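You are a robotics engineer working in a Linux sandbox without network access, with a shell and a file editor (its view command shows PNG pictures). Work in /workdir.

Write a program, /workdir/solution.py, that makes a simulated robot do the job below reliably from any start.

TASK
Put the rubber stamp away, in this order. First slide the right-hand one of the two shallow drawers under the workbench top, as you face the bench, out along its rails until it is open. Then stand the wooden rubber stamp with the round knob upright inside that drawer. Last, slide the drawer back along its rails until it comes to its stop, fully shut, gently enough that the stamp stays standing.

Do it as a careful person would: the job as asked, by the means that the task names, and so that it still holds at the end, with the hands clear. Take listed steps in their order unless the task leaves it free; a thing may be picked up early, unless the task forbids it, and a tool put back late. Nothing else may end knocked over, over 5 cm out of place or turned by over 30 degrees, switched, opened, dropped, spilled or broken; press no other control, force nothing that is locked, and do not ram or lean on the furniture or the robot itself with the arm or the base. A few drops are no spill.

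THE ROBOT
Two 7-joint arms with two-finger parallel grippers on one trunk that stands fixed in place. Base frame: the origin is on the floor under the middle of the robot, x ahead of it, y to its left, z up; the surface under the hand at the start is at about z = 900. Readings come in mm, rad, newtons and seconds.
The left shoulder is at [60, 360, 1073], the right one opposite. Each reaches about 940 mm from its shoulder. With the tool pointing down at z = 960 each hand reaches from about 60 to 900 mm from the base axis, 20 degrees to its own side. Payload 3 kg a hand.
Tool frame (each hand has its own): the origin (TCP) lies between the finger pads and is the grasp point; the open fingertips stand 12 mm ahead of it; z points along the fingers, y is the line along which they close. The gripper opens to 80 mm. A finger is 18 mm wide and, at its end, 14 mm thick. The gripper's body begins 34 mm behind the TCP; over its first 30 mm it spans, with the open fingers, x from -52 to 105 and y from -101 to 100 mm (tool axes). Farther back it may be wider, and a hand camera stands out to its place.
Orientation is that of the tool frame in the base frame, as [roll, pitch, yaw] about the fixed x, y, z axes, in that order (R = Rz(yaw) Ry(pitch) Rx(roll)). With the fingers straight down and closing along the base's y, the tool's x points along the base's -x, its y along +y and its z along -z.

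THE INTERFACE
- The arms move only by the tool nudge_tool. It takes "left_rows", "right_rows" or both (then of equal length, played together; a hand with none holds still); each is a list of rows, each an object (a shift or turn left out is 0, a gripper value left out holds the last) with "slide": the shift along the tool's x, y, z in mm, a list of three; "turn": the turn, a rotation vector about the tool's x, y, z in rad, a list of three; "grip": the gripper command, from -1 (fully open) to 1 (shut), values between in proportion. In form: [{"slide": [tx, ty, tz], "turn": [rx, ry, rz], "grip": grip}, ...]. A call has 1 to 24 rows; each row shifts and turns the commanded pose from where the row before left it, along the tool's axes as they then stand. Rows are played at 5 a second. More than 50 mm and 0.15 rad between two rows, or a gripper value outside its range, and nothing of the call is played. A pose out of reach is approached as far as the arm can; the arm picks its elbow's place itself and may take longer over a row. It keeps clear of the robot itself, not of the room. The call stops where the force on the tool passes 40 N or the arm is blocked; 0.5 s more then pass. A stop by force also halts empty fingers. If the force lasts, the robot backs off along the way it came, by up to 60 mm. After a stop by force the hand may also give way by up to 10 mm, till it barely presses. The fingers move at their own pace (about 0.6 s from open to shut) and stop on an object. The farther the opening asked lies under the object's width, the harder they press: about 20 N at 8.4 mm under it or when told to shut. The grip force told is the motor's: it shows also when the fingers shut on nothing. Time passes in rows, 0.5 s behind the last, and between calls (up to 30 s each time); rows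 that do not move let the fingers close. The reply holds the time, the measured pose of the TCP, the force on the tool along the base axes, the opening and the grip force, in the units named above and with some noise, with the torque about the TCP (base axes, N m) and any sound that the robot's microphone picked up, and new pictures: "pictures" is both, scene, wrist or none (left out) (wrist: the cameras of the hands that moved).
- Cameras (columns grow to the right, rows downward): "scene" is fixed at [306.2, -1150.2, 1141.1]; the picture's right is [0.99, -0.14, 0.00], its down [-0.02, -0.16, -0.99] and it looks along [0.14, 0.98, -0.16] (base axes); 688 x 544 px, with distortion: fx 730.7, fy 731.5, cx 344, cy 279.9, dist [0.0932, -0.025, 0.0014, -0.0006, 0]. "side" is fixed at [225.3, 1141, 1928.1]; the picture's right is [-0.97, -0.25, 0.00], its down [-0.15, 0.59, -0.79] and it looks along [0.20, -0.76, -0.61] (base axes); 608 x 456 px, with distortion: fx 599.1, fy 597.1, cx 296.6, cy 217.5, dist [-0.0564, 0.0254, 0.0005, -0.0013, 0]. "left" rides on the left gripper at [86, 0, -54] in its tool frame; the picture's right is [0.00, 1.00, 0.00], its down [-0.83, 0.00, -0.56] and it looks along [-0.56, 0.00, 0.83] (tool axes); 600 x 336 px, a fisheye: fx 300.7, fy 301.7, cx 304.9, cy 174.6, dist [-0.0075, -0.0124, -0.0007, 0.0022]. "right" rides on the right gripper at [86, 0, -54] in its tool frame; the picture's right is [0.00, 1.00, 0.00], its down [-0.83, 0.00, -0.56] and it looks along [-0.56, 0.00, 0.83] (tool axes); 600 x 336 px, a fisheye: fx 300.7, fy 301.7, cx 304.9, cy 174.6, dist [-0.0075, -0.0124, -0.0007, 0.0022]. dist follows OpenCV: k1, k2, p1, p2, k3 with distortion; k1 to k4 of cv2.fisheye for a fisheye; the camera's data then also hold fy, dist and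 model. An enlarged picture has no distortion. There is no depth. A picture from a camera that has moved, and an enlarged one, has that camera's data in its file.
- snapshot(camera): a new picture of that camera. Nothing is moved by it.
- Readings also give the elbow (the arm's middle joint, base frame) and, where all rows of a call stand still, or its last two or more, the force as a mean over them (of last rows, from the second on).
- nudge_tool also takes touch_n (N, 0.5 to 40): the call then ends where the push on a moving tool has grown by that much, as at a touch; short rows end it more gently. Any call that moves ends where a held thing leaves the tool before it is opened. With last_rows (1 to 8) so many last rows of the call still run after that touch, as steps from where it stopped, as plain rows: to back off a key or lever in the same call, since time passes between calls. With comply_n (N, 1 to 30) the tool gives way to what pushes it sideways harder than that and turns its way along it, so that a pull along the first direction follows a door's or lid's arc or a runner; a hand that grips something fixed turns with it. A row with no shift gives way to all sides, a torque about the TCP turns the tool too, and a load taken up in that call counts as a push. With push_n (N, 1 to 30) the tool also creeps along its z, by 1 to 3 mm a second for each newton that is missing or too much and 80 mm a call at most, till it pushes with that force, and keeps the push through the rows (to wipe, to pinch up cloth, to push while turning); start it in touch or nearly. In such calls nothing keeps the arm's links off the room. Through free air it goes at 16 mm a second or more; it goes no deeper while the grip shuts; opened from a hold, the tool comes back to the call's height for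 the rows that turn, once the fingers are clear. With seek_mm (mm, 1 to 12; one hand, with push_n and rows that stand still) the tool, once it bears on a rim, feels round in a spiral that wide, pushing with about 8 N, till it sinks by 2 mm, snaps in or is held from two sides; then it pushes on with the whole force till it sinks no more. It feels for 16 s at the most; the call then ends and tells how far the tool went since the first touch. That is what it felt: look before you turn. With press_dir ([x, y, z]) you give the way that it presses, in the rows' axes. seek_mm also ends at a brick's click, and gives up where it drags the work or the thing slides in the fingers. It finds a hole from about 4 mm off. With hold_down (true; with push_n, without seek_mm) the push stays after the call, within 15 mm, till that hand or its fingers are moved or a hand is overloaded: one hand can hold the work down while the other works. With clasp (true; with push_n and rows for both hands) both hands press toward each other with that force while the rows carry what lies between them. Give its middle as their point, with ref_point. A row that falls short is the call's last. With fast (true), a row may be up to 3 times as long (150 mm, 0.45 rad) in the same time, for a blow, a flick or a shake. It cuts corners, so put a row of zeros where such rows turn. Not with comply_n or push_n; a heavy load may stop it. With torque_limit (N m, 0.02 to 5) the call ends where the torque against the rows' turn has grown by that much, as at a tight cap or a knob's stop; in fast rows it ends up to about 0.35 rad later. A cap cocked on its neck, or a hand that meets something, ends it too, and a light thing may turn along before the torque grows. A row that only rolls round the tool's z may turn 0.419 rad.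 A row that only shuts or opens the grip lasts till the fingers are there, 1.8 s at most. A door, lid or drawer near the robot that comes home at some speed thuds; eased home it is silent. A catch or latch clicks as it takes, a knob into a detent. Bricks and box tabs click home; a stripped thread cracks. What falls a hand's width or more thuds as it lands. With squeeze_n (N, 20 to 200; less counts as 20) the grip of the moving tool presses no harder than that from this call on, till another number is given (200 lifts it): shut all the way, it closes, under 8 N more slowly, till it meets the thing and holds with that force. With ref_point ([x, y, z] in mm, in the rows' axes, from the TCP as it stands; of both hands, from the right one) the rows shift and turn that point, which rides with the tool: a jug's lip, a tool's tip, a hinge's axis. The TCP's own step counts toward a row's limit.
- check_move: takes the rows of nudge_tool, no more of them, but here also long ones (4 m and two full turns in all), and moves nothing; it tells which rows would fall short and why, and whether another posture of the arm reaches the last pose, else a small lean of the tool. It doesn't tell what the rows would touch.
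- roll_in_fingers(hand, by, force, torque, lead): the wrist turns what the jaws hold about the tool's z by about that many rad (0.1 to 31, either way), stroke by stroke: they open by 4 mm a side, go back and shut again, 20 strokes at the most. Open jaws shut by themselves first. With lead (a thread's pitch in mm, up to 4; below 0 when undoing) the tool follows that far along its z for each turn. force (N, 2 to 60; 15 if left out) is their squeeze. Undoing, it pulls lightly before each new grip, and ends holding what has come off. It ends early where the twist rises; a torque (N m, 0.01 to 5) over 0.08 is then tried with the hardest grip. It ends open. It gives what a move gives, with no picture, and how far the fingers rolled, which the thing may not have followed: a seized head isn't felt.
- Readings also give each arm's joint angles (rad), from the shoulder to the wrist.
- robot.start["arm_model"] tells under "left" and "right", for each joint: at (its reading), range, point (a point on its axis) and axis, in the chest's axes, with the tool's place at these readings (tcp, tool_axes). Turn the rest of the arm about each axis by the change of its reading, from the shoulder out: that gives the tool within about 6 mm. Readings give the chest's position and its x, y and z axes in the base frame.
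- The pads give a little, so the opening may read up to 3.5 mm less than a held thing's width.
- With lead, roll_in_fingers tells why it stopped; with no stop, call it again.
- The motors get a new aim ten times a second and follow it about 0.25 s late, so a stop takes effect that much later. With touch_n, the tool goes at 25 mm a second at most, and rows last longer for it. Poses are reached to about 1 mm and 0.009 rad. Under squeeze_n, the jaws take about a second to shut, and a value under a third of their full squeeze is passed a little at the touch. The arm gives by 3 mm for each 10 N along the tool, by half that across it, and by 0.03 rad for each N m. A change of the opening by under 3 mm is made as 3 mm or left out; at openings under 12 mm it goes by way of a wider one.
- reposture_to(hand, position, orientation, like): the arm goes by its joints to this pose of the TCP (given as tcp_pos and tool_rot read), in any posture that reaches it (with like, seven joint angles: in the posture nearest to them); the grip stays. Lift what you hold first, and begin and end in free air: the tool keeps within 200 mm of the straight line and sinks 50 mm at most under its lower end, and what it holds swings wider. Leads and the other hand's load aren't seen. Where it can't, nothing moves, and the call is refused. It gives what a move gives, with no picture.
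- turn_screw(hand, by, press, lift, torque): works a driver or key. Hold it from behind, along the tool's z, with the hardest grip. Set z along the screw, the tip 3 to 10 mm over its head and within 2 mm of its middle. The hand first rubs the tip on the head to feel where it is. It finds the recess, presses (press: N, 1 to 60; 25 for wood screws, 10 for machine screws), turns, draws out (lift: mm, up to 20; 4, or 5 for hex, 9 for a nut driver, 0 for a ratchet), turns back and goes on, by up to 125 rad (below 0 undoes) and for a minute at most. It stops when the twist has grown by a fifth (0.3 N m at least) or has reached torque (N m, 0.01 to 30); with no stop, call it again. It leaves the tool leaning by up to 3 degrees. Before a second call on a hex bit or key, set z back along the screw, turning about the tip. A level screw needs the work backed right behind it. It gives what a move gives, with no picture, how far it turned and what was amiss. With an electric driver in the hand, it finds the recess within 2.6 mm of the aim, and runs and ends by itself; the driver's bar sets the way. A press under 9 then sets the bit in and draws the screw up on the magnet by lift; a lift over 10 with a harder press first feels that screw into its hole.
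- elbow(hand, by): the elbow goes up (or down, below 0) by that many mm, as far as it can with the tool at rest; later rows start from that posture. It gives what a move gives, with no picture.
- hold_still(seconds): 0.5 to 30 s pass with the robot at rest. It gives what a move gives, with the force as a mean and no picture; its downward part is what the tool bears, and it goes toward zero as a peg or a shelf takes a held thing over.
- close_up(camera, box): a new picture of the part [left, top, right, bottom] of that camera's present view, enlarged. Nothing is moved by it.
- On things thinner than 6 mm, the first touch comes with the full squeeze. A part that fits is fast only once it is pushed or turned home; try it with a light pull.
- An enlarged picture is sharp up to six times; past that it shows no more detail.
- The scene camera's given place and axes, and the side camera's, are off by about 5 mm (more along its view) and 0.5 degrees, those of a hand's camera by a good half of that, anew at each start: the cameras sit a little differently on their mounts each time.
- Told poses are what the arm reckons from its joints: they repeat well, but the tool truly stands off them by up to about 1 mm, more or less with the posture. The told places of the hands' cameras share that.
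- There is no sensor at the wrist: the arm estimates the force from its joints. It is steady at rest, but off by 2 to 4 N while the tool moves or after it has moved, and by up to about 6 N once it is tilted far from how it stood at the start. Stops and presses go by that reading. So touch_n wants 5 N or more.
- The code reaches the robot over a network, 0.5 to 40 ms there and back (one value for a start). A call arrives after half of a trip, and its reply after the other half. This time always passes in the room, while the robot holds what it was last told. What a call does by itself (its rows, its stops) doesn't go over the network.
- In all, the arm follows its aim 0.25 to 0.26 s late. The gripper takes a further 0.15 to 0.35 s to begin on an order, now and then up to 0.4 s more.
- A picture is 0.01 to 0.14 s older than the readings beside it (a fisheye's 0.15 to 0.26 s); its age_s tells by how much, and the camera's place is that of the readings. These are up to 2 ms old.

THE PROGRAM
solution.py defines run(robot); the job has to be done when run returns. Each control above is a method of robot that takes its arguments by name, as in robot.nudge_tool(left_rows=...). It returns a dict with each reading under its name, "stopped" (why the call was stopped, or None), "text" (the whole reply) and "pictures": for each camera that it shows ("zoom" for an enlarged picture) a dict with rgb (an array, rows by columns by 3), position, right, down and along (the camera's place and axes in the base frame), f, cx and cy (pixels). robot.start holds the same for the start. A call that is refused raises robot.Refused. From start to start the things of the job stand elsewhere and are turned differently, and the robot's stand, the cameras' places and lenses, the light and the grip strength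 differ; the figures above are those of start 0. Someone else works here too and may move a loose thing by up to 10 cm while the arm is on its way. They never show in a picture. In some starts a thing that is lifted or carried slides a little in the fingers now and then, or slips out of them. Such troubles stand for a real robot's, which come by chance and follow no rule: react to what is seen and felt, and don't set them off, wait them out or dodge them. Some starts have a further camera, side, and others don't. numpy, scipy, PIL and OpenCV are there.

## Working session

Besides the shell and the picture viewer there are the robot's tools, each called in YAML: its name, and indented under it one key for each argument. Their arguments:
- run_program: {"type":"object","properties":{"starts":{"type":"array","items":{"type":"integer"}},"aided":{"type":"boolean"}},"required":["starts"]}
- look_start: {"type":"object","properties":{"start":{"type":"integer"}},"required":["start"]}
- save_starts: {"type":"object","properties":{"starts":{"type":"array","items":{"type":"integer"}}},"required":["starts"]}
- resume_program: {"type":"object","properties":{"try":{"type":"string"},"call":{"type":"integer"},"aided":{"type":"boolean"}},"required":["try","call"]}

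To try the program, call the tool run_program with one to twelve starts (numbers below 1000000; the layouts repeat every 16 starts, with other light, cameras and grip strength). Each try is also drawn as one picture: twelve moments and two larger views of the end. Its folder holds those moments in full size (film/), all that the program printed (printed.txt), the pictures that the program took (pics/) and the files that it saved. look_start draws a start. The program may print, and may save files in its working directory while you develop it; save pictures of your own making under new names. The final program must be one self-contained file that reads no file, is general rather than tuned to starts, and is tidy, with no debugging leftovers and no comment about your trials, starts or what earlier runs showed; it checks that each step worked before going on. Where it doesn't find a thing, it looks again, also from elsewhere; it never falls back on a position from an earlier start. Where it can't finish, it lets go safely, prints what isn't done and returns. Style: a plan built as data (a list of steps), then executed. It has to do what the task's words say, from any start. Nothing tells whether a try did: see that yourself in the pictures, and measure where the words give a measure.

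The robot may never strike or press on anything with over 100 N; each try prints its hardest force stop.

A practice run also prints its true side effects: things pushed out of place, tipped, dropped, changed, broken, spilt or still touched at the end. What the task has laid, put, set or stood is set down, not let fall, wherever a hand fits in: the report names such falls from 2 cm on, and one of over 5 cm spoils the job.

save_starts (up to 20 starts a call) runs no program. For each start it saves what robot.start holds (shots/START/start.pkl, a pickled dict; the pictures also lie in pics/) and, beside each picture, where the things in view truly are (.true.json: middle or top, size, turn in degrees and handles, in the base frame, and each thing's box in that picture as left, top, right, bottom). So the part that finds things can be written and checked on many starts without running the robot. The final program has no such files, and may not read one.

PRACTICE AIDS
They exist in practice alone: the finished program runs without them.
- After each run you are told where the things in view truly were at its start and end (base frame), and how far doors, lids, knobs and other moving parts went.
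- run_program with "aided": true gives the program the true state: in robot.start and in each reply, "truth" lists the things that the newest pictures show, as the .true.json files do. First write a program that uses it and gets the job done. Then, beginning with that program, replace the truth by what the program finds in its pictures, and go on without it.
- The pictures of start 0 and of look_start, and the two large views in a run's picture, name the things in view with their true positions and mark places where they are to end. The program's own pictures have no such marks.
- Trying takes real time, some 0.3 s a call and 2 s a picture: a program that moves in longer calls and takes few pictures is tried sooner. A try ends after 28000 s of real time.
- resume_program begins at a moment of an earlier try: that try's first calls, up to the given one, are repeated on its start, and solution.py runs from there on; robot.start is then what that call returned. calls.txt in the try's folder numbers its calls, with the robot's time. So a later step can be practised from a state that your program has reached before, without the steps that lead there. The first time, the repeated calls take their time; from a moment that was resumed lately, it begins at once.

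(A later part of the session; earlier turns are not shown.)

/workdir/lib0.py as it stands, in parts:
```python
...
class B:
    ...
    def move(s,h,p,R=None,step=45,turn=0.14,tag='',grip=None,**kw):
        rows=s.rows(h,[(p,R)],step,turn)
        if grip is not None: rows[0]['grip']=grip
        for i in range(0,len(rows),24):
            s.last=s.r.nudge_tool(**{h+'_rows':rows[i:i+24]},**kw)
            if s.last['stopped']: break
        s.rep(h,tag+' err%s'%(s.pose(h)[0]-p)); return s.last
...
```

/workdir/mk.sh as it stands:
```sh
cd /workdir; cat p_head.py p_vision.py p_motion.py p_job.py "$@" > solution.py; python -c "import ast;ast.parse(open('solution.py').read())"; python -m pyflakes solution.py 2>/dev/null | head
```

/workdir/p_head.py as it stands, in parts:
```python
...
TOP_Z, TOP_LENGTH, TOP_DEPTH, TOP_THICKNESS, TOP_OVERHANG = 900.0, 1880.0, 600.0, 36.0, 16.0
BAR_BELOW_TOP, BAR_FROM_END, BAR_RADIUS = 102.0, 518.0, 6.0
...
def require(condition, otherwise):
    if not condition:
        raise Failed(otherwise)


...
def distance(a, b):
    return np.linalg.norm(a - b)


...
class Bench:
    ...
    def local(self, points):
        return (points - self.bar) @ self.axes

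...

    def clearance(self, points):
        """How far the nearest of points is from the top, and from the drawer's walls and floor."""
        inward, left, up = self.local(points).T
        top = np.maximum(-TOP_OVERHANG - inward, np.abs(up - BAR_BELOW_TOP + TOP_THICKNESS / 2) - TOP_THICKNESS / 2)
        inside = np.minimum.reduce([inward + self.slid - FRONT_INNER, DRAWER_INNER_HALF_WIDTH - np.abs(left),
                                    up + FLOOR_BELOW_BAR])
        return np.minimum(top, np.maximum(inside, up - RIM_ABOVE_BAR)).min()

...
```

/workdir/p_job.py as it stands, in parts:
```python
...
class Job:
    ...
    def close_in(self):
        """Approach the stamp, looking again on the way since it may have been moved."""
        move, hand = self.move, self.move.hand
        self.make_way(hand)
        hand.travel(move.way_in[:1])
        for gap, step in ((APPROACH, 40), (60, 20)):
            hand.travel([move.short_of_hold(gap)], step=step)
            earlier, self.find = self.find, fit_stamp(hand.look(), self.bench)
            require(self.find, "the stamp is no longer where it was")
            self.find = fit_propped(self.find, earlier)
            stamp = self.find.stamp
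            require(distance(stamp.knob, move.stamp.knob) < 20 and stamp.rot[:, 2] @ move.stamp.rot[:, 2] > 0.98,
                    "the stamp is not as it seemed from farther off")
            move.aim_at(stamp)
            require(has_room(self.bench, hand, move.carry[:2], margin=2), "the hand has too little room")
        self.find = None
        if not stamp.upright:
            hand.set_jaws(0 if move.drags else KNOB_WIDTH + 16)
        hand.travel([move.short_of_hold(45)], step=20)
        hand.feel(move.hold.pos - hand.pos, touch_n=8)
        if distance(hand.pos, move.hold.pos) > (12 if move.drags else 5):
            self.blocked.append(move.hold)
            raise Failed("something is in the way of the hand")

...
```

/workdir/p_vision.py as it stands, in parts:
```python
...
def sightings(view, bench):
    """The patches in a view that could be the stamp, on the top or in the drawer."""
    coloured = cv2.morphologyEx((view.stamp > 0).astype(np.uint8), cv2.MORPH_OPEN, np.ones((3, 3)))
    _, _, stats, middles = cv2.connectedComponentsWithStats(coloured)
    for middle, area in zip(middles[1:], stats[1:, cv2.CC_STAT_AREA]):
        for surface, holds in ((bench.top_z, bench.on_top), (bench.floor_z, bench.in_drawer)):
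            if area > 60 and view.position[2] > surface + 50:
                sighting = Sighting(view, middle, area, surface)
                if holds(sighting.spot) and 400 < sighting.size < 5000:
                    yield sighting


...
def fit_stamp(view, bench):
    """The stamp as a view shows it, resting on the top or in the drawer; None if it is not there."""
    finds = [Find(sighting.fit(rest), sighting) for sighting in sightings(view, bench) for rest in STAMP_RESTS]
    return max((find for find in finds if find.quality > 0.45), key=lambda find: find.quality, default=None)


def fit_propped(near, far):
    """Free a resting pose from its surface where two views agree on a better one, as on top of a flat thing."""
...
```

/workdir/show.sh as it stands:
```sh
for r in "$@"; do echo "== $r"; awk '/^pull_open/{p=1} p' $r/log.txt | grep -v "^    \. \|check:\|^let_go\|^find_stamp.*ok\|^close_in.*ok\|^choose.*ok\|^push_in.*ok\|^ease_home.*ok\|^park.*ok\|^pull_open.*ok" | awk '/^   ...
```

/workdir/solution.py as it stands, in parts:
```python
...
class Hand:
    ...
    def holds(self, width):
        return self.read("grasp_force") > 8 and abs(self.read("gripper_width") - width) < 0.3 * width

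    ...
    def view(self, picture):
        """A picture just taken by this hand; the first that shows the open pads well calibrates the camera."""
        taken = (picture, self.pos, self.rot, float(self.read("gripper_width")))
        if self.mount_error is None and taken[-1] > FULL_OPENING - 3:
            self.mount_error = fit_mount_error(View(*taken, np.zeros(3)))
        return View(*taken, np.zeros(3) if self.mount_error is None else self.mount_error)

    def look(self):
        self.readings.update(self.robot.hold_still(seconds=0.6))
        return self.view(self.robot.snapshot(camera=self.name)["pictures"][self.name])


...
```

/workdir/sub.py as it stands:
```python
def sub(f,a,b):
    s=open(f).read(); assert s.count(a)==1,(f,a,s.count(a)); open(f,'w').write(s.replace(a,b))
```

```bash
cd /workdir && sh show.sh runs/016_start49; awk '/DROP/{p=1} p' runs/016_start49/log.txt | cut -c1-230 | head -70
```

```text
== runs/016_start49
  fit 59 mid=[697.3, 89.9, 939.0] tilt=0 q=0.85 | true ([703.0, 91.0, 939.0], 0) err=[5.4, -1.0, -1.9] (+0)
  plan left grasp yaw=-0.40 lean=0.15 -> [-186.3, -0.8, 7.0] yaw=-0.64 lean=0.15 height=1007 upright=True checks=2
  fit 68 mid=[699.8, 91.6, 939.0] tilt=0 q=0.93 | true ([703.0, 91.0, 939.0], 0) err=[3.2, -0.7, -0.5] (+1)
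  DROP seed 49 at [23.4, 0.4, 209.3]
move_stamp [70-76] FAILED dev drop 
  fit 81 mid=[650.5, 95.9, 915.6] tilt=91 q=0.93 | true ([651.0, 97.0, 916.0], 89) err=[0.6, -1.1, 0.2] (+0)
  plan left grasp yaw=0.24 lean=0.00 -> [-186.3, 0.3, 12.6] yaw=-1.56 lean=-1.44 height=1007 upright=True checks=2
  fit 90 mid=[764.5, 333.1, 762.6] tilt=91 q=0.61 | true ([657.0, 187.0, 916.0], 89) err=[-138.8, 116.3, 153.7] (+1)
close_in [83-90] FAILED the stamp is not as it seemed from farther off 
  noplan 0
  noplan 0
  noplan 0
  noplan 0
choose_move [91-94] FAILED the stamp is where no hand can take it 
  fit 99 mid=[655.6, 185.5, 915.6] tilt=91 q=0.92 | true ([657.0, 187.0, 916.0], 89) err=[1.4, -1.5, -0.1] (+0)
  plan left grasp yaw=0.24 lean=0.00 -> [-186.3, 89.9, 12.6] yaw=-1.56 lean=-1.44 height=1007 upright=True checks=2
  fit 108 mid=[657.3, 186.9, 915.6] tilt=91 q=0.94 | true ([657.0, 187.0, 916.0], 89) err=[-0.3, -0.2, 0.4] (+1)
move_stamp [111-115] FAILED the held thing left the tool 
  fit 120 mid=[651.9, 193.2, 939.0] tilt=0 q=0.80 | true ([658.0, 195.0, 939.0], 0) err=[5.7, -1.7, -2.1] (+0)
  plan left grasp yaw=-0.27 lean=0.00 -> [-186.3, 102.8, 7.0] yaw=-0.43 lean=0.00 height=1007 upright=True checks=2
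  fit 129 mid=[656.1, 194.7, 939.0] tilt=0 q=0.94 | true ([658.0, 195.0, 939.0], 0) err=[1.8, -0.8, 0.0] (+1)
move_stamp [131-139] ok 
  fit 146 mid=[425.3, 189.1, 786.0] tilt=0 q=0.83 | true ([429.0, 190.0, 786.0], 0) err=[3.7, -0.8, 0.4] (+0)
check_stamp [139-146] ok 
check_shut [164-168] ok bar=[613.7, 90.0, 798.0] yaw=0.49 slid=0.0
  DROP seed 49 at [23.4, 0.4, 209.3]
move_stamp [70-76] FAILED dev drop 
    . 77 nudge l t=125.1 p=[637.1, 90.6, 1007.3] F=[-0.2, -1.0, 0.4] w=79.5 g=0.0 q=[0.4, 0.3, 0.1, 2.0, -0.0, 0.8, -0.0] 
let_go [76-77] ok 
    . 79 nudge l t=126.8 p=[484.9, 89.1, 1138.8] F=[-0.6, -1.1, -2.2] w=79.5 g=0.0 q=[0.5, -0.3, 0.2, 2.3, -0.2, 0.9, 0.7] 
  fit 81 mid=[650.5, 95.9, 915.6] tilt=91 q=0.93 | true ([651.0, 97.0, 916.0], 89) err=[0.6, -1.1, 0.2]
find_stamp [77-81] ok 
  plan left grasp yaw=0.24 lean=0.00 -> [-186.3, 0.3, 12.6] yaw=-1.56 lean=-1.44 height=1007 upright=True checks=2
choose_move [81-83] ok 
    . 84 nudge l t=129.2 p=[493.1, 88.7, 1128.8] F=[0.2, -0.8, -0.6] w=79.5 g=0.1 q=[0.4, -0.2, 0.1, 2.1, 0.0, 1.2, 0.8] 
    . 85 nudge l t=130.7 p=[628.5, 91.2, 1024.3] F=[-1.2, -0.4, 0.3] w=79.5 g=0.1 q=[0.4, 0.3, 0.1, 1.8, -0.0, 1.0, 0.7] 
  fit 87 mid=[651.8, 96.4, 915.6] tilt=91 q=0.94 | true ([651.0, 97.0, 916.0], 89) err=[-0.6, -0.8, 0.4]
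    . 88 nudge l t=133.4 p=[629.4, 91.8, 974.9] F=[0.6, -0.4, 0.4] w=79.5 g=0.0 q=[0.4, 0.3, 0.0, 1.9, -0.0, 0.9, 0.7] 
  fit 90 mid=[764.5, 333.1, 762.6] tilt=91 q=0.61 | true ([657.0, 187.0, 916.0], 89) err=[-138.8, 116.3, 153.7]
close_in [83-90] FAILED the stamp is not as it seemed from farther off 
    . 91 nudge l t=136.2 p=[629.2, 91.3, 975.0] F=[0.2, -0.8, 0.7] w=79.5 g=0.1 q=[0.4, 0.3, 0.0, 1.9, -0.0, 0.9, 0.7] 
let_go [90-91] ok 
find_stamp [91-91] ok 
    . 92 nudge l t=137.9 p=[465.0, 89.3, 1098.4] F=[0.5, -1.0, -1.1] w=79.5 g=0.0 q=[0.5, -0.2, 0.1, 2.2, 0.0, 1.1, 0.8] 
    . 93 repos l t=138.9 p=[463.5, 89.9, 1097.9] F=[-1.6, -0.8, -0.4] w=79.5 g=0.0 q=[0.5, -0.2, 0.1, 2.2, 0.0, 1.1, 0.6] 
    . 94 nudge l t=140.0 p=[463.5, 89.9, 1097.9] F=[-1.5, -1.0, -0.3] w=79.5 g=0.0 q=[0.5, -0.2, 0.1, 2.2, 0.0, 1.1, 0.6] 
  noplan 0
  noplan 0
  noplan 0
  noplan 0
choose_move [91-94] FAILED the stamp is where no hand can take it 
    . 95 nudge l t=141.2 p=[463.5, 89.9, 1097.9] F=[-1.4, -1.0, -0.6] w=79.5 g=0.1 q=[0.5, -0.2, 0.1, 2.2, 0.0, 1.1, 0.6] 
let_go [94-95] ok 
    . 97 nudge l t=142.5 p=[475.2, 88.4, 1138.9] F=[-0.9, -0.7, -0.7] w=79.5 g=0.0 q=[0.5, -0.3, 0.1, 2.3, -0.2, 0.9, 0.7] 
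  fit 99 mid=[655.6, 185.5, 915.6] tilt=91 q=0.92 | true ([657.0, 187.0, 916.0], 89) err=[1.4, -1.5, -0.1]
find_stamp [95-99] ok 
  plan left grasp yaw=0.24 lean=0.00 -> [-186.3, 89.9, 12.6] yaw=-1.56 lean=-1.44 height=1007 upright=True checks=2
choose_move [99-101] ok 
    . 102 nudge l t=144.9 p=[493.1, 180.1, 1128.6] F=[-0.4, -0.7, -1.2] w=79.5 g=0.0 q=[0.4, -0.3, -0.0, 2.2, -0.0, 1.2, 0.6] 
    . 103 nudge l t=146.6 p=[634.1, 179.7, 1024.4] F=[-1.1, -0.9, -1.2] w=79.5 g=0.1 q=[0.3, 0.2, -0.0, 1.9, 0.0, 1.0, 0.5] 
  fit 105 mid=[657.2, 186.5, 915.6] tilt=91 q=0.95 | true ([657.0, 187.0, 916.0], 89) err=[-0.0, -0.5, 0.4]
    . 106 nudge l t=149.3 p=[635.5, 181.4, 975.1] F=[-0.7, -2.2, -0.4] w=79.5 g=0.2 q=[0.3, 0.3, -0.0, 2.0, 0.0, 0.9, 0.5] 
  fit 108 mid=[657.3, 186.9, 915.6] tilt=91 q=0.94 | true ([657.0, 187.0, 916.0], 89) err=[-0.3, -0.2, 0.4]
    . 109 nudge l t=152.4 p=[635.4, 181.4, 975.1] F=[-0.9, -2.1, -0.6] w=45.5 g=0.1 q=[0.3, 0.3, -0.0, 2.0, 0.0, 0.9, 0.5] 
    . 110 nudge l t=153.1 p=[635.2, 181.3, 959.8] F=[-0.8, -0.9, -0.9] w=45.5 g=0.1 q=[0.3, 0.3, -0.0, 2.0, 0.0, 0.9, 0.5] 
    . 111 nudge l t=156.0 p=[634.7, 181.3, 913.8] F=[-1.0, 0.1, -2.0] w=45.5 g=0.1 q=[0.3, 0.4, -0.0, 2.0, 0.0, 0.8, 0.5] 
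close_in [101-111] ok 
    . 114 nudge l t=158.7 p=[634.8, 181.5, 913.9] F=[-0.7, 0.2, -2.0] w=30.4 g=37.9 q=[0.3, 0.4, -0.0, 2.0, 0.0, 0.8, 0.5] 
    . 115 nudge l t=160.6 p=[634.3, 181.2, 1002.2] F=[-1.0, -0.8, -0.7] w=0.0 g=26.1 q=[0.3, 0.2, -0.0, 2.0, 0.0, 1.0, 0.5] ['stopped in row 8 (left hand): the held thing left the tool; the commanded pose is now the measured one']
move_stamp [111-115] FAILED the held thing left the tool 
    . 116 nudge l t=162.3 p=[634.5, 181.3, 1002.1] F=[-0.8, -0.3, -1.0] w=79.6 g=0.0 q=[0.3, 0.2, -0.0, 2.0, 0.0, 1.0, 0.5] 
let_go [115-116] ok 
    . 118 nudge l t=164.2 p=[480.8, 180.2, 1138.6] F=[-0.8, -0.4, -1.2] w=79.6 g=0.1 q=[0.4, -0.5, 0.0, 2.5, -0.2, 0.8, 0.5] 
  fit 120 mid=[651.9, 193.2, 939.0] tilt=0 q=0.80 | true ([658.0, 195.0, 939.0], 0) err=[5.7, -1.7, -2.1]
find_stamp [116-120] ok 
  plan left grasp yaw=-0.27 lean=0.00 -> [-186.3, 102.8, 7.0] yaw=-0.43 lean=0.00 height=1007 upright=True checks=2
choose_move [120-122] ok 
    . 123 nudge l t=166.8 p=[493.0, 191.9, 1128.7] F=[-1.0, 0.1, -0.7] w=79.6 g=0.0 q=[0.5, -0.3, -0.1, 2.2, -0.0, 1.2, 0.1] 
    . 124 nudge l t=169.0 p=[650.9, 193.7, 1068.3] F=[-1.3, -0.5, -1.8] w=79.6 g=0.1 q=[0.4, 0.2, -0.1, 1.8, 0.0, 1.1, -0.0] 
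  fit 126 mid=[655.9, 194.5, 939.0] tilt=0 q=0.94 | true ([658.0, 195.0, 939.0], 0) err=[1.8, -1.1, 0.0]
    . 127 nudge l t=171.8 p=[656.4, 194.3, 1017.4] F=[-1.0, -1.0, -1.0] w=79.6 g=0.1 q=[0.4, 0.3, -0.1, 1.9, 0.0, 1.0, -0.0] 
  fit 129 mid=[656.1, 194.7, 939.0] tilt=0 q=0.94 | true ([658.0, 195.0, 939.0], 0) err=[1.8, -0.8, 0.0]
    . 130 nudge l t=175.0 p=[656.5, 194.9, 1002.6] F=[-1.2, 0.2, -0.7] w=79.6 g=0.0 q=[0.4, 0.3, -0.1, 1.9, 0.0, 1.0, -0.0] 
    . 131 nudge l t=177.9 p=[656.0, 194.8, 957.8] F=[-0.5, 0.2, -1.0] w=79.6 g=0.0 q=[0.4, 0.3, -0.1, 1.9, 0.1, 0.9, -0.0] 
close_in [122-131] ok 
    . 134 nudge l t=181.0 p=[656.0, 194.8, 958.1] F=[-0.6, 0.5, -1.0] w=29.7 g=37.8 q=[0.4, 0.3, -0.1, 1.9, 0.1, 0.9, -0.0] 
    . 135 nudge l t=182.5 p=[655.8, 195.1, 1006.9] F=[0.2, -0.6, -1.5] w=29.7 g=37.9 q=[0.4, 0.3, -0.1, 1.9, 0.0, 1.0, -0.0] 
    . 136 nudge l t=185.0 p=[426.4, 192.0, 1007.3] F=[-0.2, -0.3, -0.6] w=29.7 g=37.8 q=[0.5, -0.4, -0.1, 2.6, -0.0, 0.9, 0.0] 
    . 137 nudge l t=187.3 p=[426.8, 191.4, 840.2] F=[-0.3, -0.1, -1.2] w=29.7 g=38.5 q=[0.5, 0.1, -0.1, 2.7, 0.0, 0.4, -0.0] 
    . 138 nudge l t=190.1 p=[427.5, 191.6, 805.2] F=[-1.0, -1.9, 0.4] w=29.7 g=38.1 q=[0.5, 0.2, -0.1, 2.7, 0.0, 0.2, -0.0] ['stopped in row 11 (left hand): the force on the tool changed by as much as was asked; the commanded pose
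    . 139 nudge l t=192.2 p=[426.7, 191.7, 805.2] F=[-1.0, -1.2, -0.9] w=79.6 g=0.1 q=[0.5, 0.2, -0.1, 2.7, 0.0, 0.2, -0.0] 
move_stamp [131-139] ok 
    . 140 nudge l t=194.1 p=[425.5, 191.7, 1097.8] F=[-1.5, -1.2, -1.8] w=79.6 g=0.1 q=[0.5, -0.5, -0.0, 2.5, -0.0, 1.1, 0.0] 
    . 141 repos l t=195.6 p=[426.6, 191.3, 1097.6] F=[-0.9, -0.9, -0.5] w=79.6 g=0.1 q=[-0.0, -0.5, 0.4, 2.5, 0.2, 1.2, 0.3] 
    . 142 nudge l t=196.7 p=[426.6, 191.4, 1097.7] F=[-0.6, -0.9, -0.5] w=79.6 g=0.0 q=[-0.0, -0.5, 0.4, 2.5, 0.2, 1.2, 0.3] 
```

```bash
cd /workdir && ls runs/016_start49/pics | grep png | tr '\n' ' '; cat dev.py
```

```text
000_left.png 000_right.png 000_scene.png 000_side.png 006_left.png 009_right.png 015_right.png 021_left.png 035_right.png 076_left.png 083_left.png 086_left.png 091_left.png 101_left.png 108_left.png 111_left.png 121_left.png 128_left.png 131_left.png 137_left.png 145_left.png 151_left.png 154_left.png 159_left.png 174_left.png import glob,re,json,cv2,numpy as np
import cam
exec(open('/workdir/p_head.py').read()+open('/workdir/p_vision.py').read())
np.set_printoptions(precision=2,suppress=True,linewidth=200)
_a=np.arcsin(0.562); _A=np.array([[0,1,0],[-np.cos(_a),0,-np.sin(_a)],[-np.sin(_a),0,np.cos(_a)]])
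def mkview(p,err=None,opening=80):
    if isinstance(p,str): p=cam.load(p)
    R=Rotation.from_matrix(cam.axes(p).T@_A).as_matrix(); pos=np.array(p['position'])-R@[86.1,0,-54.3]
    v=View(p,pos,R,opening,np.zeros(3) if err is None else err); v.rgb=p['rgb']; return v
def true_bench(s):
    T=cam.truth(s%16); d=[t for n,t in T.items() if 'drawer' in n][0]; return Bench(np.array(d['handles'][0]),np.arctan2(-d['axis'][1],-d['axis'][0]))
def true_stamp(s):
    T=cam.truth(s%16); return [t for n,t in T.items() if 'stamp' in n][0]
def pics(r): return sorted(glob.glob(r+'/pics/*_left.png')+glob.glob(r+'/pics/*_right.png'))
def side(f): return 'left' if 'left' in f else 'right'
def errs(r):
    return {n:fit_mount_error(mkview(f'{r}/pics/000_{n}.png')) for n in ('left','right')}
def draw(v,st,im,col=(0,255,0)):
    px=v.project(st.outline)
    for part in np.split(px,np.cumsum([len(p) for p in STAMP_PARTS[:-1]])):
        cv2.polylines(im,[cv2.convexHull((part*16).astype(np.int32))],True,col,1,cv2.LINE_AA,4)
RUNS=sorted(glob.glob('/workdir/runs/009_*'))+['/workdir/runs/008_start13','/workdir/runs/008_start15']
def num(r): return int(r.split('start')[-1])
```

View /workdir/runs/016_start49/pics/111_left.png

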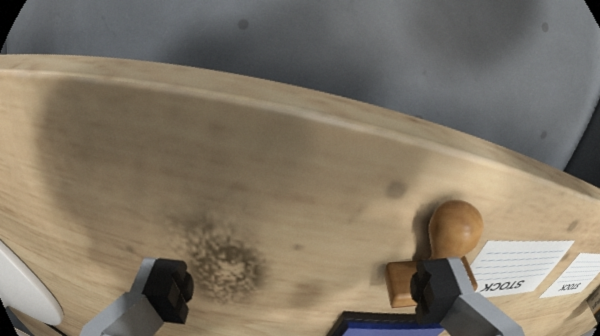

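```bash
cd /workdir && python - <<'E'
from sub import sub
sub('p_head.py','''    def clearance(self, points):''','''    def hides(self, point, eye):
        """Whether the top lies between an eye and a point."""
        inward, _, up = self.local(np.linspace(eye, point, 60)).T
        return ((inward > -TOP_OVERHANG) & (up < BAR_BELOW_TOP) & (up > BAR_BELOW_TOP - TOP_THICKNESS)).any()

    def clearance(self, points):''')
sub('p_vision.py','''                if holds(sighting.spot) and 400 < sighting.size < 5000:''',
'''                if holds(sighting.spot) and not bench.hides(sighting.spot, view.position) and 400 < sighting.size < 5000:''')
sub('p_vision.py','''                if holds(sighting.spot) and not bench.hides(sighting.spot, view.position) and 400 < sighting.size < 5000:
                    yield sighting''','''                in_sight = holds(sighting.spot) and not bench.hides(sighting.spot, view.position)
                if in_sight and 400 < sighting.size < 5000:
                    yield sighting''')
sub('p_job.py','''            earlier, self.find = self.find, fit_stamp(hand.look(), self.bench)
            require(self.find, "the stamp is no longer where it was")
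            self.find = fit_propped(self.find, earlier)
''','''            near, far, self.find = fit_stamp(hand.look(), self.bench), self.find, None
            require(near and distance(near.stamp.knob, move.stamp.knob) < 45, "the stamp is no longer where it was")
            self.find = fit_propped(near, far)
''')
E
sh mk.sh; awk 'length>120{print FILENAME": "FNR": "length}' solution.py; wc -l solution.py; cp solution.py old/solution_v1.py
```

```text
1170 solution.py
```

run_program:
  starts: [112,113,114,115,116,117,118,119]

```text
start 112: the program ran to its end; ended at 199 s after 111 calls; force stops 0; side effects: none; picture: runs/017_start112/film.png
truly, at the start (base frame, mm): right dispatch bench drawer middle [795.0, -9.0, 778.0], slid to 0.0 (shut 0.0, open 415.0); rubber stamp middle [799.0, 105.0, 939.0], turned -138.0 degrees; desk fan vanes middle [851.0, -370.0, 1165.0], turned to 0.0 degrees (shut 0.0, open 180.0); stock card middle [698.0, 360.0, 900.0], turned -90.0 degrees; stock card middle [688.0, 200.0, 900.0], turned -85.0 degrees; desk fan speed dial middle [823.0, -370.0, 947.0], turned to 0.0 degrees (shut 0.0, open 120.0); desk fan middle [893.0, -370.0, 1099.0], turned -90.0 degrees; boxed bulb middle [728.0, 520.0, 957.0], turned -77.0 degrees; boxed bulb middle [698.0, 630.0, 957.0], turned -90.0 degrees; ink pad middle [882.0, 157.0, 907.0], turned -90.0 degrees; sponge middle [918.0, -80.0, 916.0]
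truly, at the end (base frame, mm): right dispatch bench drawer middle [795.0, -9.0, 778.0], slid to 0.0 (shut 0.0, open 415.0); rubber stamp middle [845.0, 102.0, 786.0], turned -119.0 degrees
truly, parts that move: right dispatch bench drawer slides from 0 (shut) to 415 (open) mm: 0 at the start, 0 to 415 on the way, 0 at the end; desk fan vanes turns from 0 (shut) to 180 (open) degrees: 0 at the start, 0 to 0 on the way, 0 at the end; desk fan speed dial turns from 0 (shut) to 120 (open) degrees: 0 at the start, 0 to 0 on the way, 0 at the end; ink pad lid turns from 0 (shut) to 180 (open) degrees: 180 at the start, 180 to 180 on the way, 180 at the end; right open carton flap turns from 0 (shut) to 150 (open) degrees: 118 at the start, 118 to 118 on the way, 118 at the end; spray bottle trigger turns from 0 (shut) to 20 (open) degrees: -0 at the start, -0 to -0 on the way, -0 at the end
The stamp stands in the drawer and the drawer is shut.

start 113: the program ran to its end; ended at 201 s after 112 calls; force stops 0; side effects: none; picture: runs/017_start113/film.png
truly, at the start (base frame, mm): right dispatch bench drawer middle [795.0, 91.0, 778.0], slid to 0.0 (shut 0.0, open 415.0); rubber stamp middle [703.0, 91.0, 939.0], turned -91.0 degrees; desk fan vanes middle [851.0, -270.0, 1165.0], turned to 0.0 degrees (shut 0.0, open 180.0); stock card middle [688.0, 300.0, 900.0], turned -85.0 degrees; stock card middle [698.0, 460.0, 900.0], turned -90.0 degrees; desk fan speed dial middle [823.0, -270.0, 947.0], turned to 0.0 degrees (shut 0.0, open 120.0); desk fan middle [893.0, -270.0, 1099.0], turned -90.0 degrees; boxed bulb middle [728.0, 620.0, 957.0], turned -77.0 degrees; ink pad middle [790.0, 210.0, 907.0], turned -90.0 degrees; boxed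 bulb middle [698.0, 730.0, 957.0], turned -90.0 degrees; sponge middle [918.0, 20.0, 916.0]; ink pad lid middle [862.0, 210.0, 902.0], turned to 180.0 degrees (shut 0.0, open 180.0)
truly, at the end (base frame, mm): right dispatch bench drawer middle [795.0, 91.0, 778.0], slid to 0.0 (shut 0.0, open 415.0); rubber stamp middle [842.0, 87.0, 786.0], turned -104.0 degrees
truly, parts that move: right dispatch bench drawer slides from 0 (shut) to 415 (open) mm: 0 at the start, 0 to 415 on the way, 0 at the end; desk fan vanes turns from 0 (shut) to 180 (open) degrees: 0 at the start, 0 to 0 on the way, 0 at the end; desk fan speed dial turns from 0 (shut) to 120 (open) degrees: 0 at the start, 0 to 0 on the way, 0 at the end; ink pad lid turns from 0 (shut) to 180 (open) degrees: 180 at the start, 180 to 180 on the way, 180 at the end
The stamp stands in the drawer and the drawer is shut.

start 114: the program ran to its end; ended at 201 s after 113 calls; force stops 0; side effects: none; picture: runs/017_start114/film.png
truly, at the start (base frame, mm): right dispatch bench drawer middle [795.0, 41.0, 778.0], slid to 0.0 (shut 0.0, open 415.0); rubber stamp middle [660.0, 70.0, 939.0], turned 54.0 degrees; stock card middle [688.0, 250.0, 900.0], turned -85.0 degrees; stock card middle [698.0, 410.0, 900.0], turned -90.0 degrees; desk fan vanes middle [851.0, -320.0, 1165.0], turned to 0.0 degrees (shut 0.0, open 180.0); desk fan speed dial middle [823.0, -320.0, 947.0], turned to 0.0 degrees (shut 0.0, open 120.0); desk fan middle [893.0, -320.0, 1099.0], turned -90.0 degrees; boxed bulb middle [728.0, 570.0, 957.0], turned -77.0 degrees; sponge middle [918.0, -30.0, 916.0]
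truly, at the end (base frame, mm): right dispatch bench drawer middle [795.0, 41.0, 778.0], slid to -0.0 (shut 0.0, open 415.0); rubber stamp middle [843.0, 70.0, 786.0], turned 42.0 degrees
truly, parts that move: right dispatch bench drawer slides from 0 (shut) to 415 (open) mm: 0 at the start, 0 to 415 on the way, -0 at the end; desk fan vanes turns from 0 (shut) to 180 (open) degrees: 0 at the start, 0 to 0 on the way, 0 at the end; desk fan speed dial turns from 0 (shut) to 120 (open) degrees: 0 at the start, 0 to 0 on the way, 0 at the end; ink pad lid turns from 0 (shut) to 180 (open) degrees: 180 at the start, 180 to 180 on the way, 180 at the end
The stamp stands in the drawer and the drawer is shut.

start 115: the program ran to its end; ended at 201 s after 111 calls; force stops 0; side effects: none; picture: runs/017_start115/film.png
truly, at the start (base frame, mm): right dispatch bench drawer middle [845.0, 91.0, 778.0], slid to 0.0 (shut 0.0, open 415.0); rubber stamp middle [673.0, 169.0, 939.0], turned -167.0 degrees; stock card middle [748.0, 460.0, 900.0], turned -90.0 degrees; stock card middle [738.0, 300.0, 900.0], turned -85.0 degrees; desk fan vanes middle [901.0, -270.0, 1165.0], turned to 0.0 degrees (shut 0.0, open 180.0); desk fan speed dial middle [873.0, -270.0, 947.0], turned to 0.0 degrees (shut 0.0, open 120.0); boxed bulb middle [778.0, 620.0, 957.0], turned -77.0 degrees; desk fan middle [943.0, -270.0, 1099.0], turned -90.0 degrees; boxed bulb middle [748.0, 730.0, 957.0], turned -90.0 degrees
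truly, at the end (base frame, mm): right dispatch bench drawer middle [845.0, 91.0, 778.0], slid to 0.0 (shut 0.0, open 415.0); rubber stamp middle [895.0, 167.0, 786.0], turned -173.0 degrees
truly, parts that move: right dispatch bench drawer slides from 0 (shut) to 415 (open) mm: 0 at the start, 0 to 415 on the way, 0 at the end; desk fan vanes turns from 0 (shut) to 180 (open) degrees: 0 at the start, 0 to 0 on the way, 0 at the end; desk fan speed dial turns from 0 (shut) to 120 (open) degrees: 0 at the start, 0 to 0 on the way, 0 at the end; ink pad lid turns from 0 (shut) to 180 (open) degrees: 180 at the start, 180 to 180 on the way, 180 at the end
The stamp stands in the drawer and the drawer is shut.

start 116: the program ran to its end; ended at 208 s after 112 calls; force stops 0; side effects: none; picture: runs/017_start116/film.png
truly, at the start (base frame, mm): right dispatch bench drawer middle [845.0, 91.0, 778.0], slid to 0.0 (shut 0.0, open 415.0); rubber stamp middle [846.0, 276.0, 939.0], turned -33.0 degrees; stock card middle [748.0, 460.0, 900.0], turned -90.0 degrees; stock card middle [738.0, 300.0, 900.0], turned -85.0 degrees; boxed bulb middle [778.0, 620.0, 957.0], turned -77.0 degrees; desk fan vanes middle [901.0, -270.0, 1165.0], turned to 0.0 degrees (shut 0.0, open 180.0); boxed bulb middle [748.0, 730.0, 957.0], turned -90.0 degrees
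truly, at the end (base frame, mm): right dispatch bench drawer middle [845.0, 91.0, 778.0], slid to 0.0 (shut 0.0, open 415.0); rubber stamp middle [894.0, 240.0, 786.0], turned 17.0 degrees
truly, parts that move: right dispatch bench drawer slides from 0 (shut) to 415 (open) mm: 0 at the start, 0 to 415 on the way, 0 at the end; desk fan vanes turns from 0 (shut) to 180 (open) degrees: 0 at the start, 0 to 0 on the way, 0 at the end; ink pad lid turns from 0 (shut) to 180 (open) degrees: 180 at the start, 180 to 180 on the way, 180 at the end; desk fan speed dial turns from 0 (shut) to 120 (open) degrees: 0 at the start, 0 to 0 on the way, 0 at the end; right open carton flap turns from 0 (shut) to 150 (open) degrees: 118 at the start, 118 to 118 on the way, 118 at the end; front open carton flap turns from 0 (shut) to 150 (open) degrees: 135 at the start, 135 to 135 on the way, 135 at the end
The stamp stands in the drawer and the drawer is shut.

start 117: the program ran to its end; ended at 216 s after 113 calls; force stops 0; side effects: none; picture: runs/017_start117/film.png
truly, at the start (base frame, mm): right dispatch bench drawer middle [845.0, 91.0, 778.0], slid to 0.0 (shut 0.0, open 415.0); rubber stamp middle [725.0, 88.0, 939.0], turned 86.0 degrees; stock card middle [738.0, 300.0, 900.0], turned -85.0 degrees; stock card middle [748.0, 460.0, 900.0], turned -90.0 degrees; desk fan vanes middle [901.0, -270.0, 1165.0], turned to 0.0 degrees (shut 0.0, open 180.0); boxed bulb middle [778.0, 620.0, 957.0], turned -77.0 degrees; desk fan speed dial middle [873.0, -270.0, 947.0], turned to 0.0 degrees (shut 0.0, open 120.0); desk fan middle [943.0, -270.0, 1099.0], turned -90.0 degrees; ink pad middle [875.0, 210.0, 907.0], turned -90.0 degrees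; boxed bulb middle [748.0, 730.0, 957.0], turned -90.0 degrees
truly, at the end (base frame, mm): right dispatch bench drawer middle [845.0, 91.0, 778.0], slid to 0.0 (shut 0.0, open 415.0); rubber stamp middle [896.0, 83.0, 786.0], turned 75.0 degrees
truly, parts that move: right dispatch bench drawer slides from 0 (shut) to 415 (open) mm: 0 at the start, 0 to 415 on the way, 0 at the end; desk fan vanes turns from 0 (shut) to 180 (open) degrees: 0 at the start, 0 to 0 on the way, 0 at the end; desk fan speed dial turns from 0 (shut) to 120 (open) degrees: 0 at the start, 0 to 0 on the way, 0 at the end; ink pad lid turns from 0 (shut) to 180 (open) degrees: 180 at the start, 180 to 180 on the way, 180 at the end
The stamp stands in the drawer and the drawer is shut.

start 118: the program ran to its end; ended at 206 s after 111 calls; force stops 0; side effects: none; picture: runs/017_start118/film.png
truly, at the start (base frame, mm): right dispatch bench drawer middle [745.0, 141.0, 778.0], slid to 0.0 (shut 0.0, open 415.0); rubber stamp middle [704.0, 122.0, 939.0], turned -122.0 degrees; stock card middle [638.0, 350.0, 900.0], turned -85.0 degrees; desk fan vanes middle [801.0, -220.0, 1165.0], turned to 0.0 degrees (shut 0.0, open 180.0); stock card middle [648.0, 510.0, 900.0], turned -90.0 degrees; desk fan speed dial middle [773.0, -220.0, 947.0], turned to 0.0 degrees (shut 0.0, open 120.0); desk fan middle [843.0, -220.0, 1099.0], turned -90.0 degrees
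truly, at the end (base frame, mm): right dispatch bench drawer middle [745.0, 141.0, 778.0], slid to -0.0 (shut 0.0, open 415.0); rubber stamp middle [795.0, 120.0, 786.0], turned -138.0 degrees; stock card middle [638.0, 350.0, 900.0], turned -85.0 degrees; stock card middle [648.0, 510.0, 900.0], turned -90.0 degrees
truly, parts that move: right dispatch bench drawer slides from 0 (shut) to 415 (open) mm: 0 at the start, 0 to 415 on the way, -0 at the end; desk fan vanes turns from 0 (shut) to 180 (open) degrees: 0 at the start, 0 to 0 on the way, 0 at the end; desk fan speed dial turns from 0 (shut) to 120 (open) degrees: 0 at the start, 0 to 0 on the way, 0 at the end; ink pad lid turns from 0 (shut) to 180 (open) degrees: 180 at the start, 180 to 180 on the way, 180 at the end; spray bottle trigger turns from 0 (shut) to 20 (open) degrees: -0 at the start, -0 to -0 on the way, -0 at the end
The stamp stands in the drawer and the drawer is shut.

start 119: the program ran to its end; ended at 203 s after 111 calls; force stops 0; side effects: none; picture: runs/017_start119/film.png
truly, at the start (base frame, mm): right dispatch bench drawer middle [845.0, 91.0, 778.0], slid to 0.0 (shut 0.0, open 415.0); rubber stamp middle [698.0, -8.0, 939.0], turned -38.0 degrees; desk fan vanes middle [901.0, -270.0, 1165.0], turned to 0.0 degrees (shut 0.0, open 180.0); desk fan speed dial middle [873.0, -270.0, 947.0], turned to 0.0 degrees (shut 0.0, open 120.0); stock card middle [738.0, 300.0, 900.0], turned -85.0 degrees; desk fan middle [943.0, -270.0, 1099.0], turned -90.0 degrees; stock card middle [748.0, 460.0, 900.0], turned -90.0 degrees; sponge middle [968.0, 20.0, 916.0]
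truly, at the end (base frame, mm): right dispatch bench drawer middle [845.0, 91.0, 778.0], slid to 0.0 (shut 0.0, open 415.0); rubber stamp middle [894.0, -8.0, 786.0], turned -27.0 degrees
truly, parts that move: right dispatch bench drawer slides from 0 (shut) to 415 (open) mm: 0 at the start, 0 to 415 on the way, 0 at the end; desk fan vanes turns from 0 (shut) to 180 (open) degrees: 0 at the start, 0 to 0 on the way, 0 at the end; desk fan speed dial turns from 0 (shut) to 120 (open) degrees: 0 at the start, 0 to 0 on the way, 0 at the end; ink pad lid turns from 0 (shut) to 180 (open) degrees: 180 at the start, 180 to 180 on the way, 180 at the end
The stamp stands in the drawer and the drawer is shut.
```

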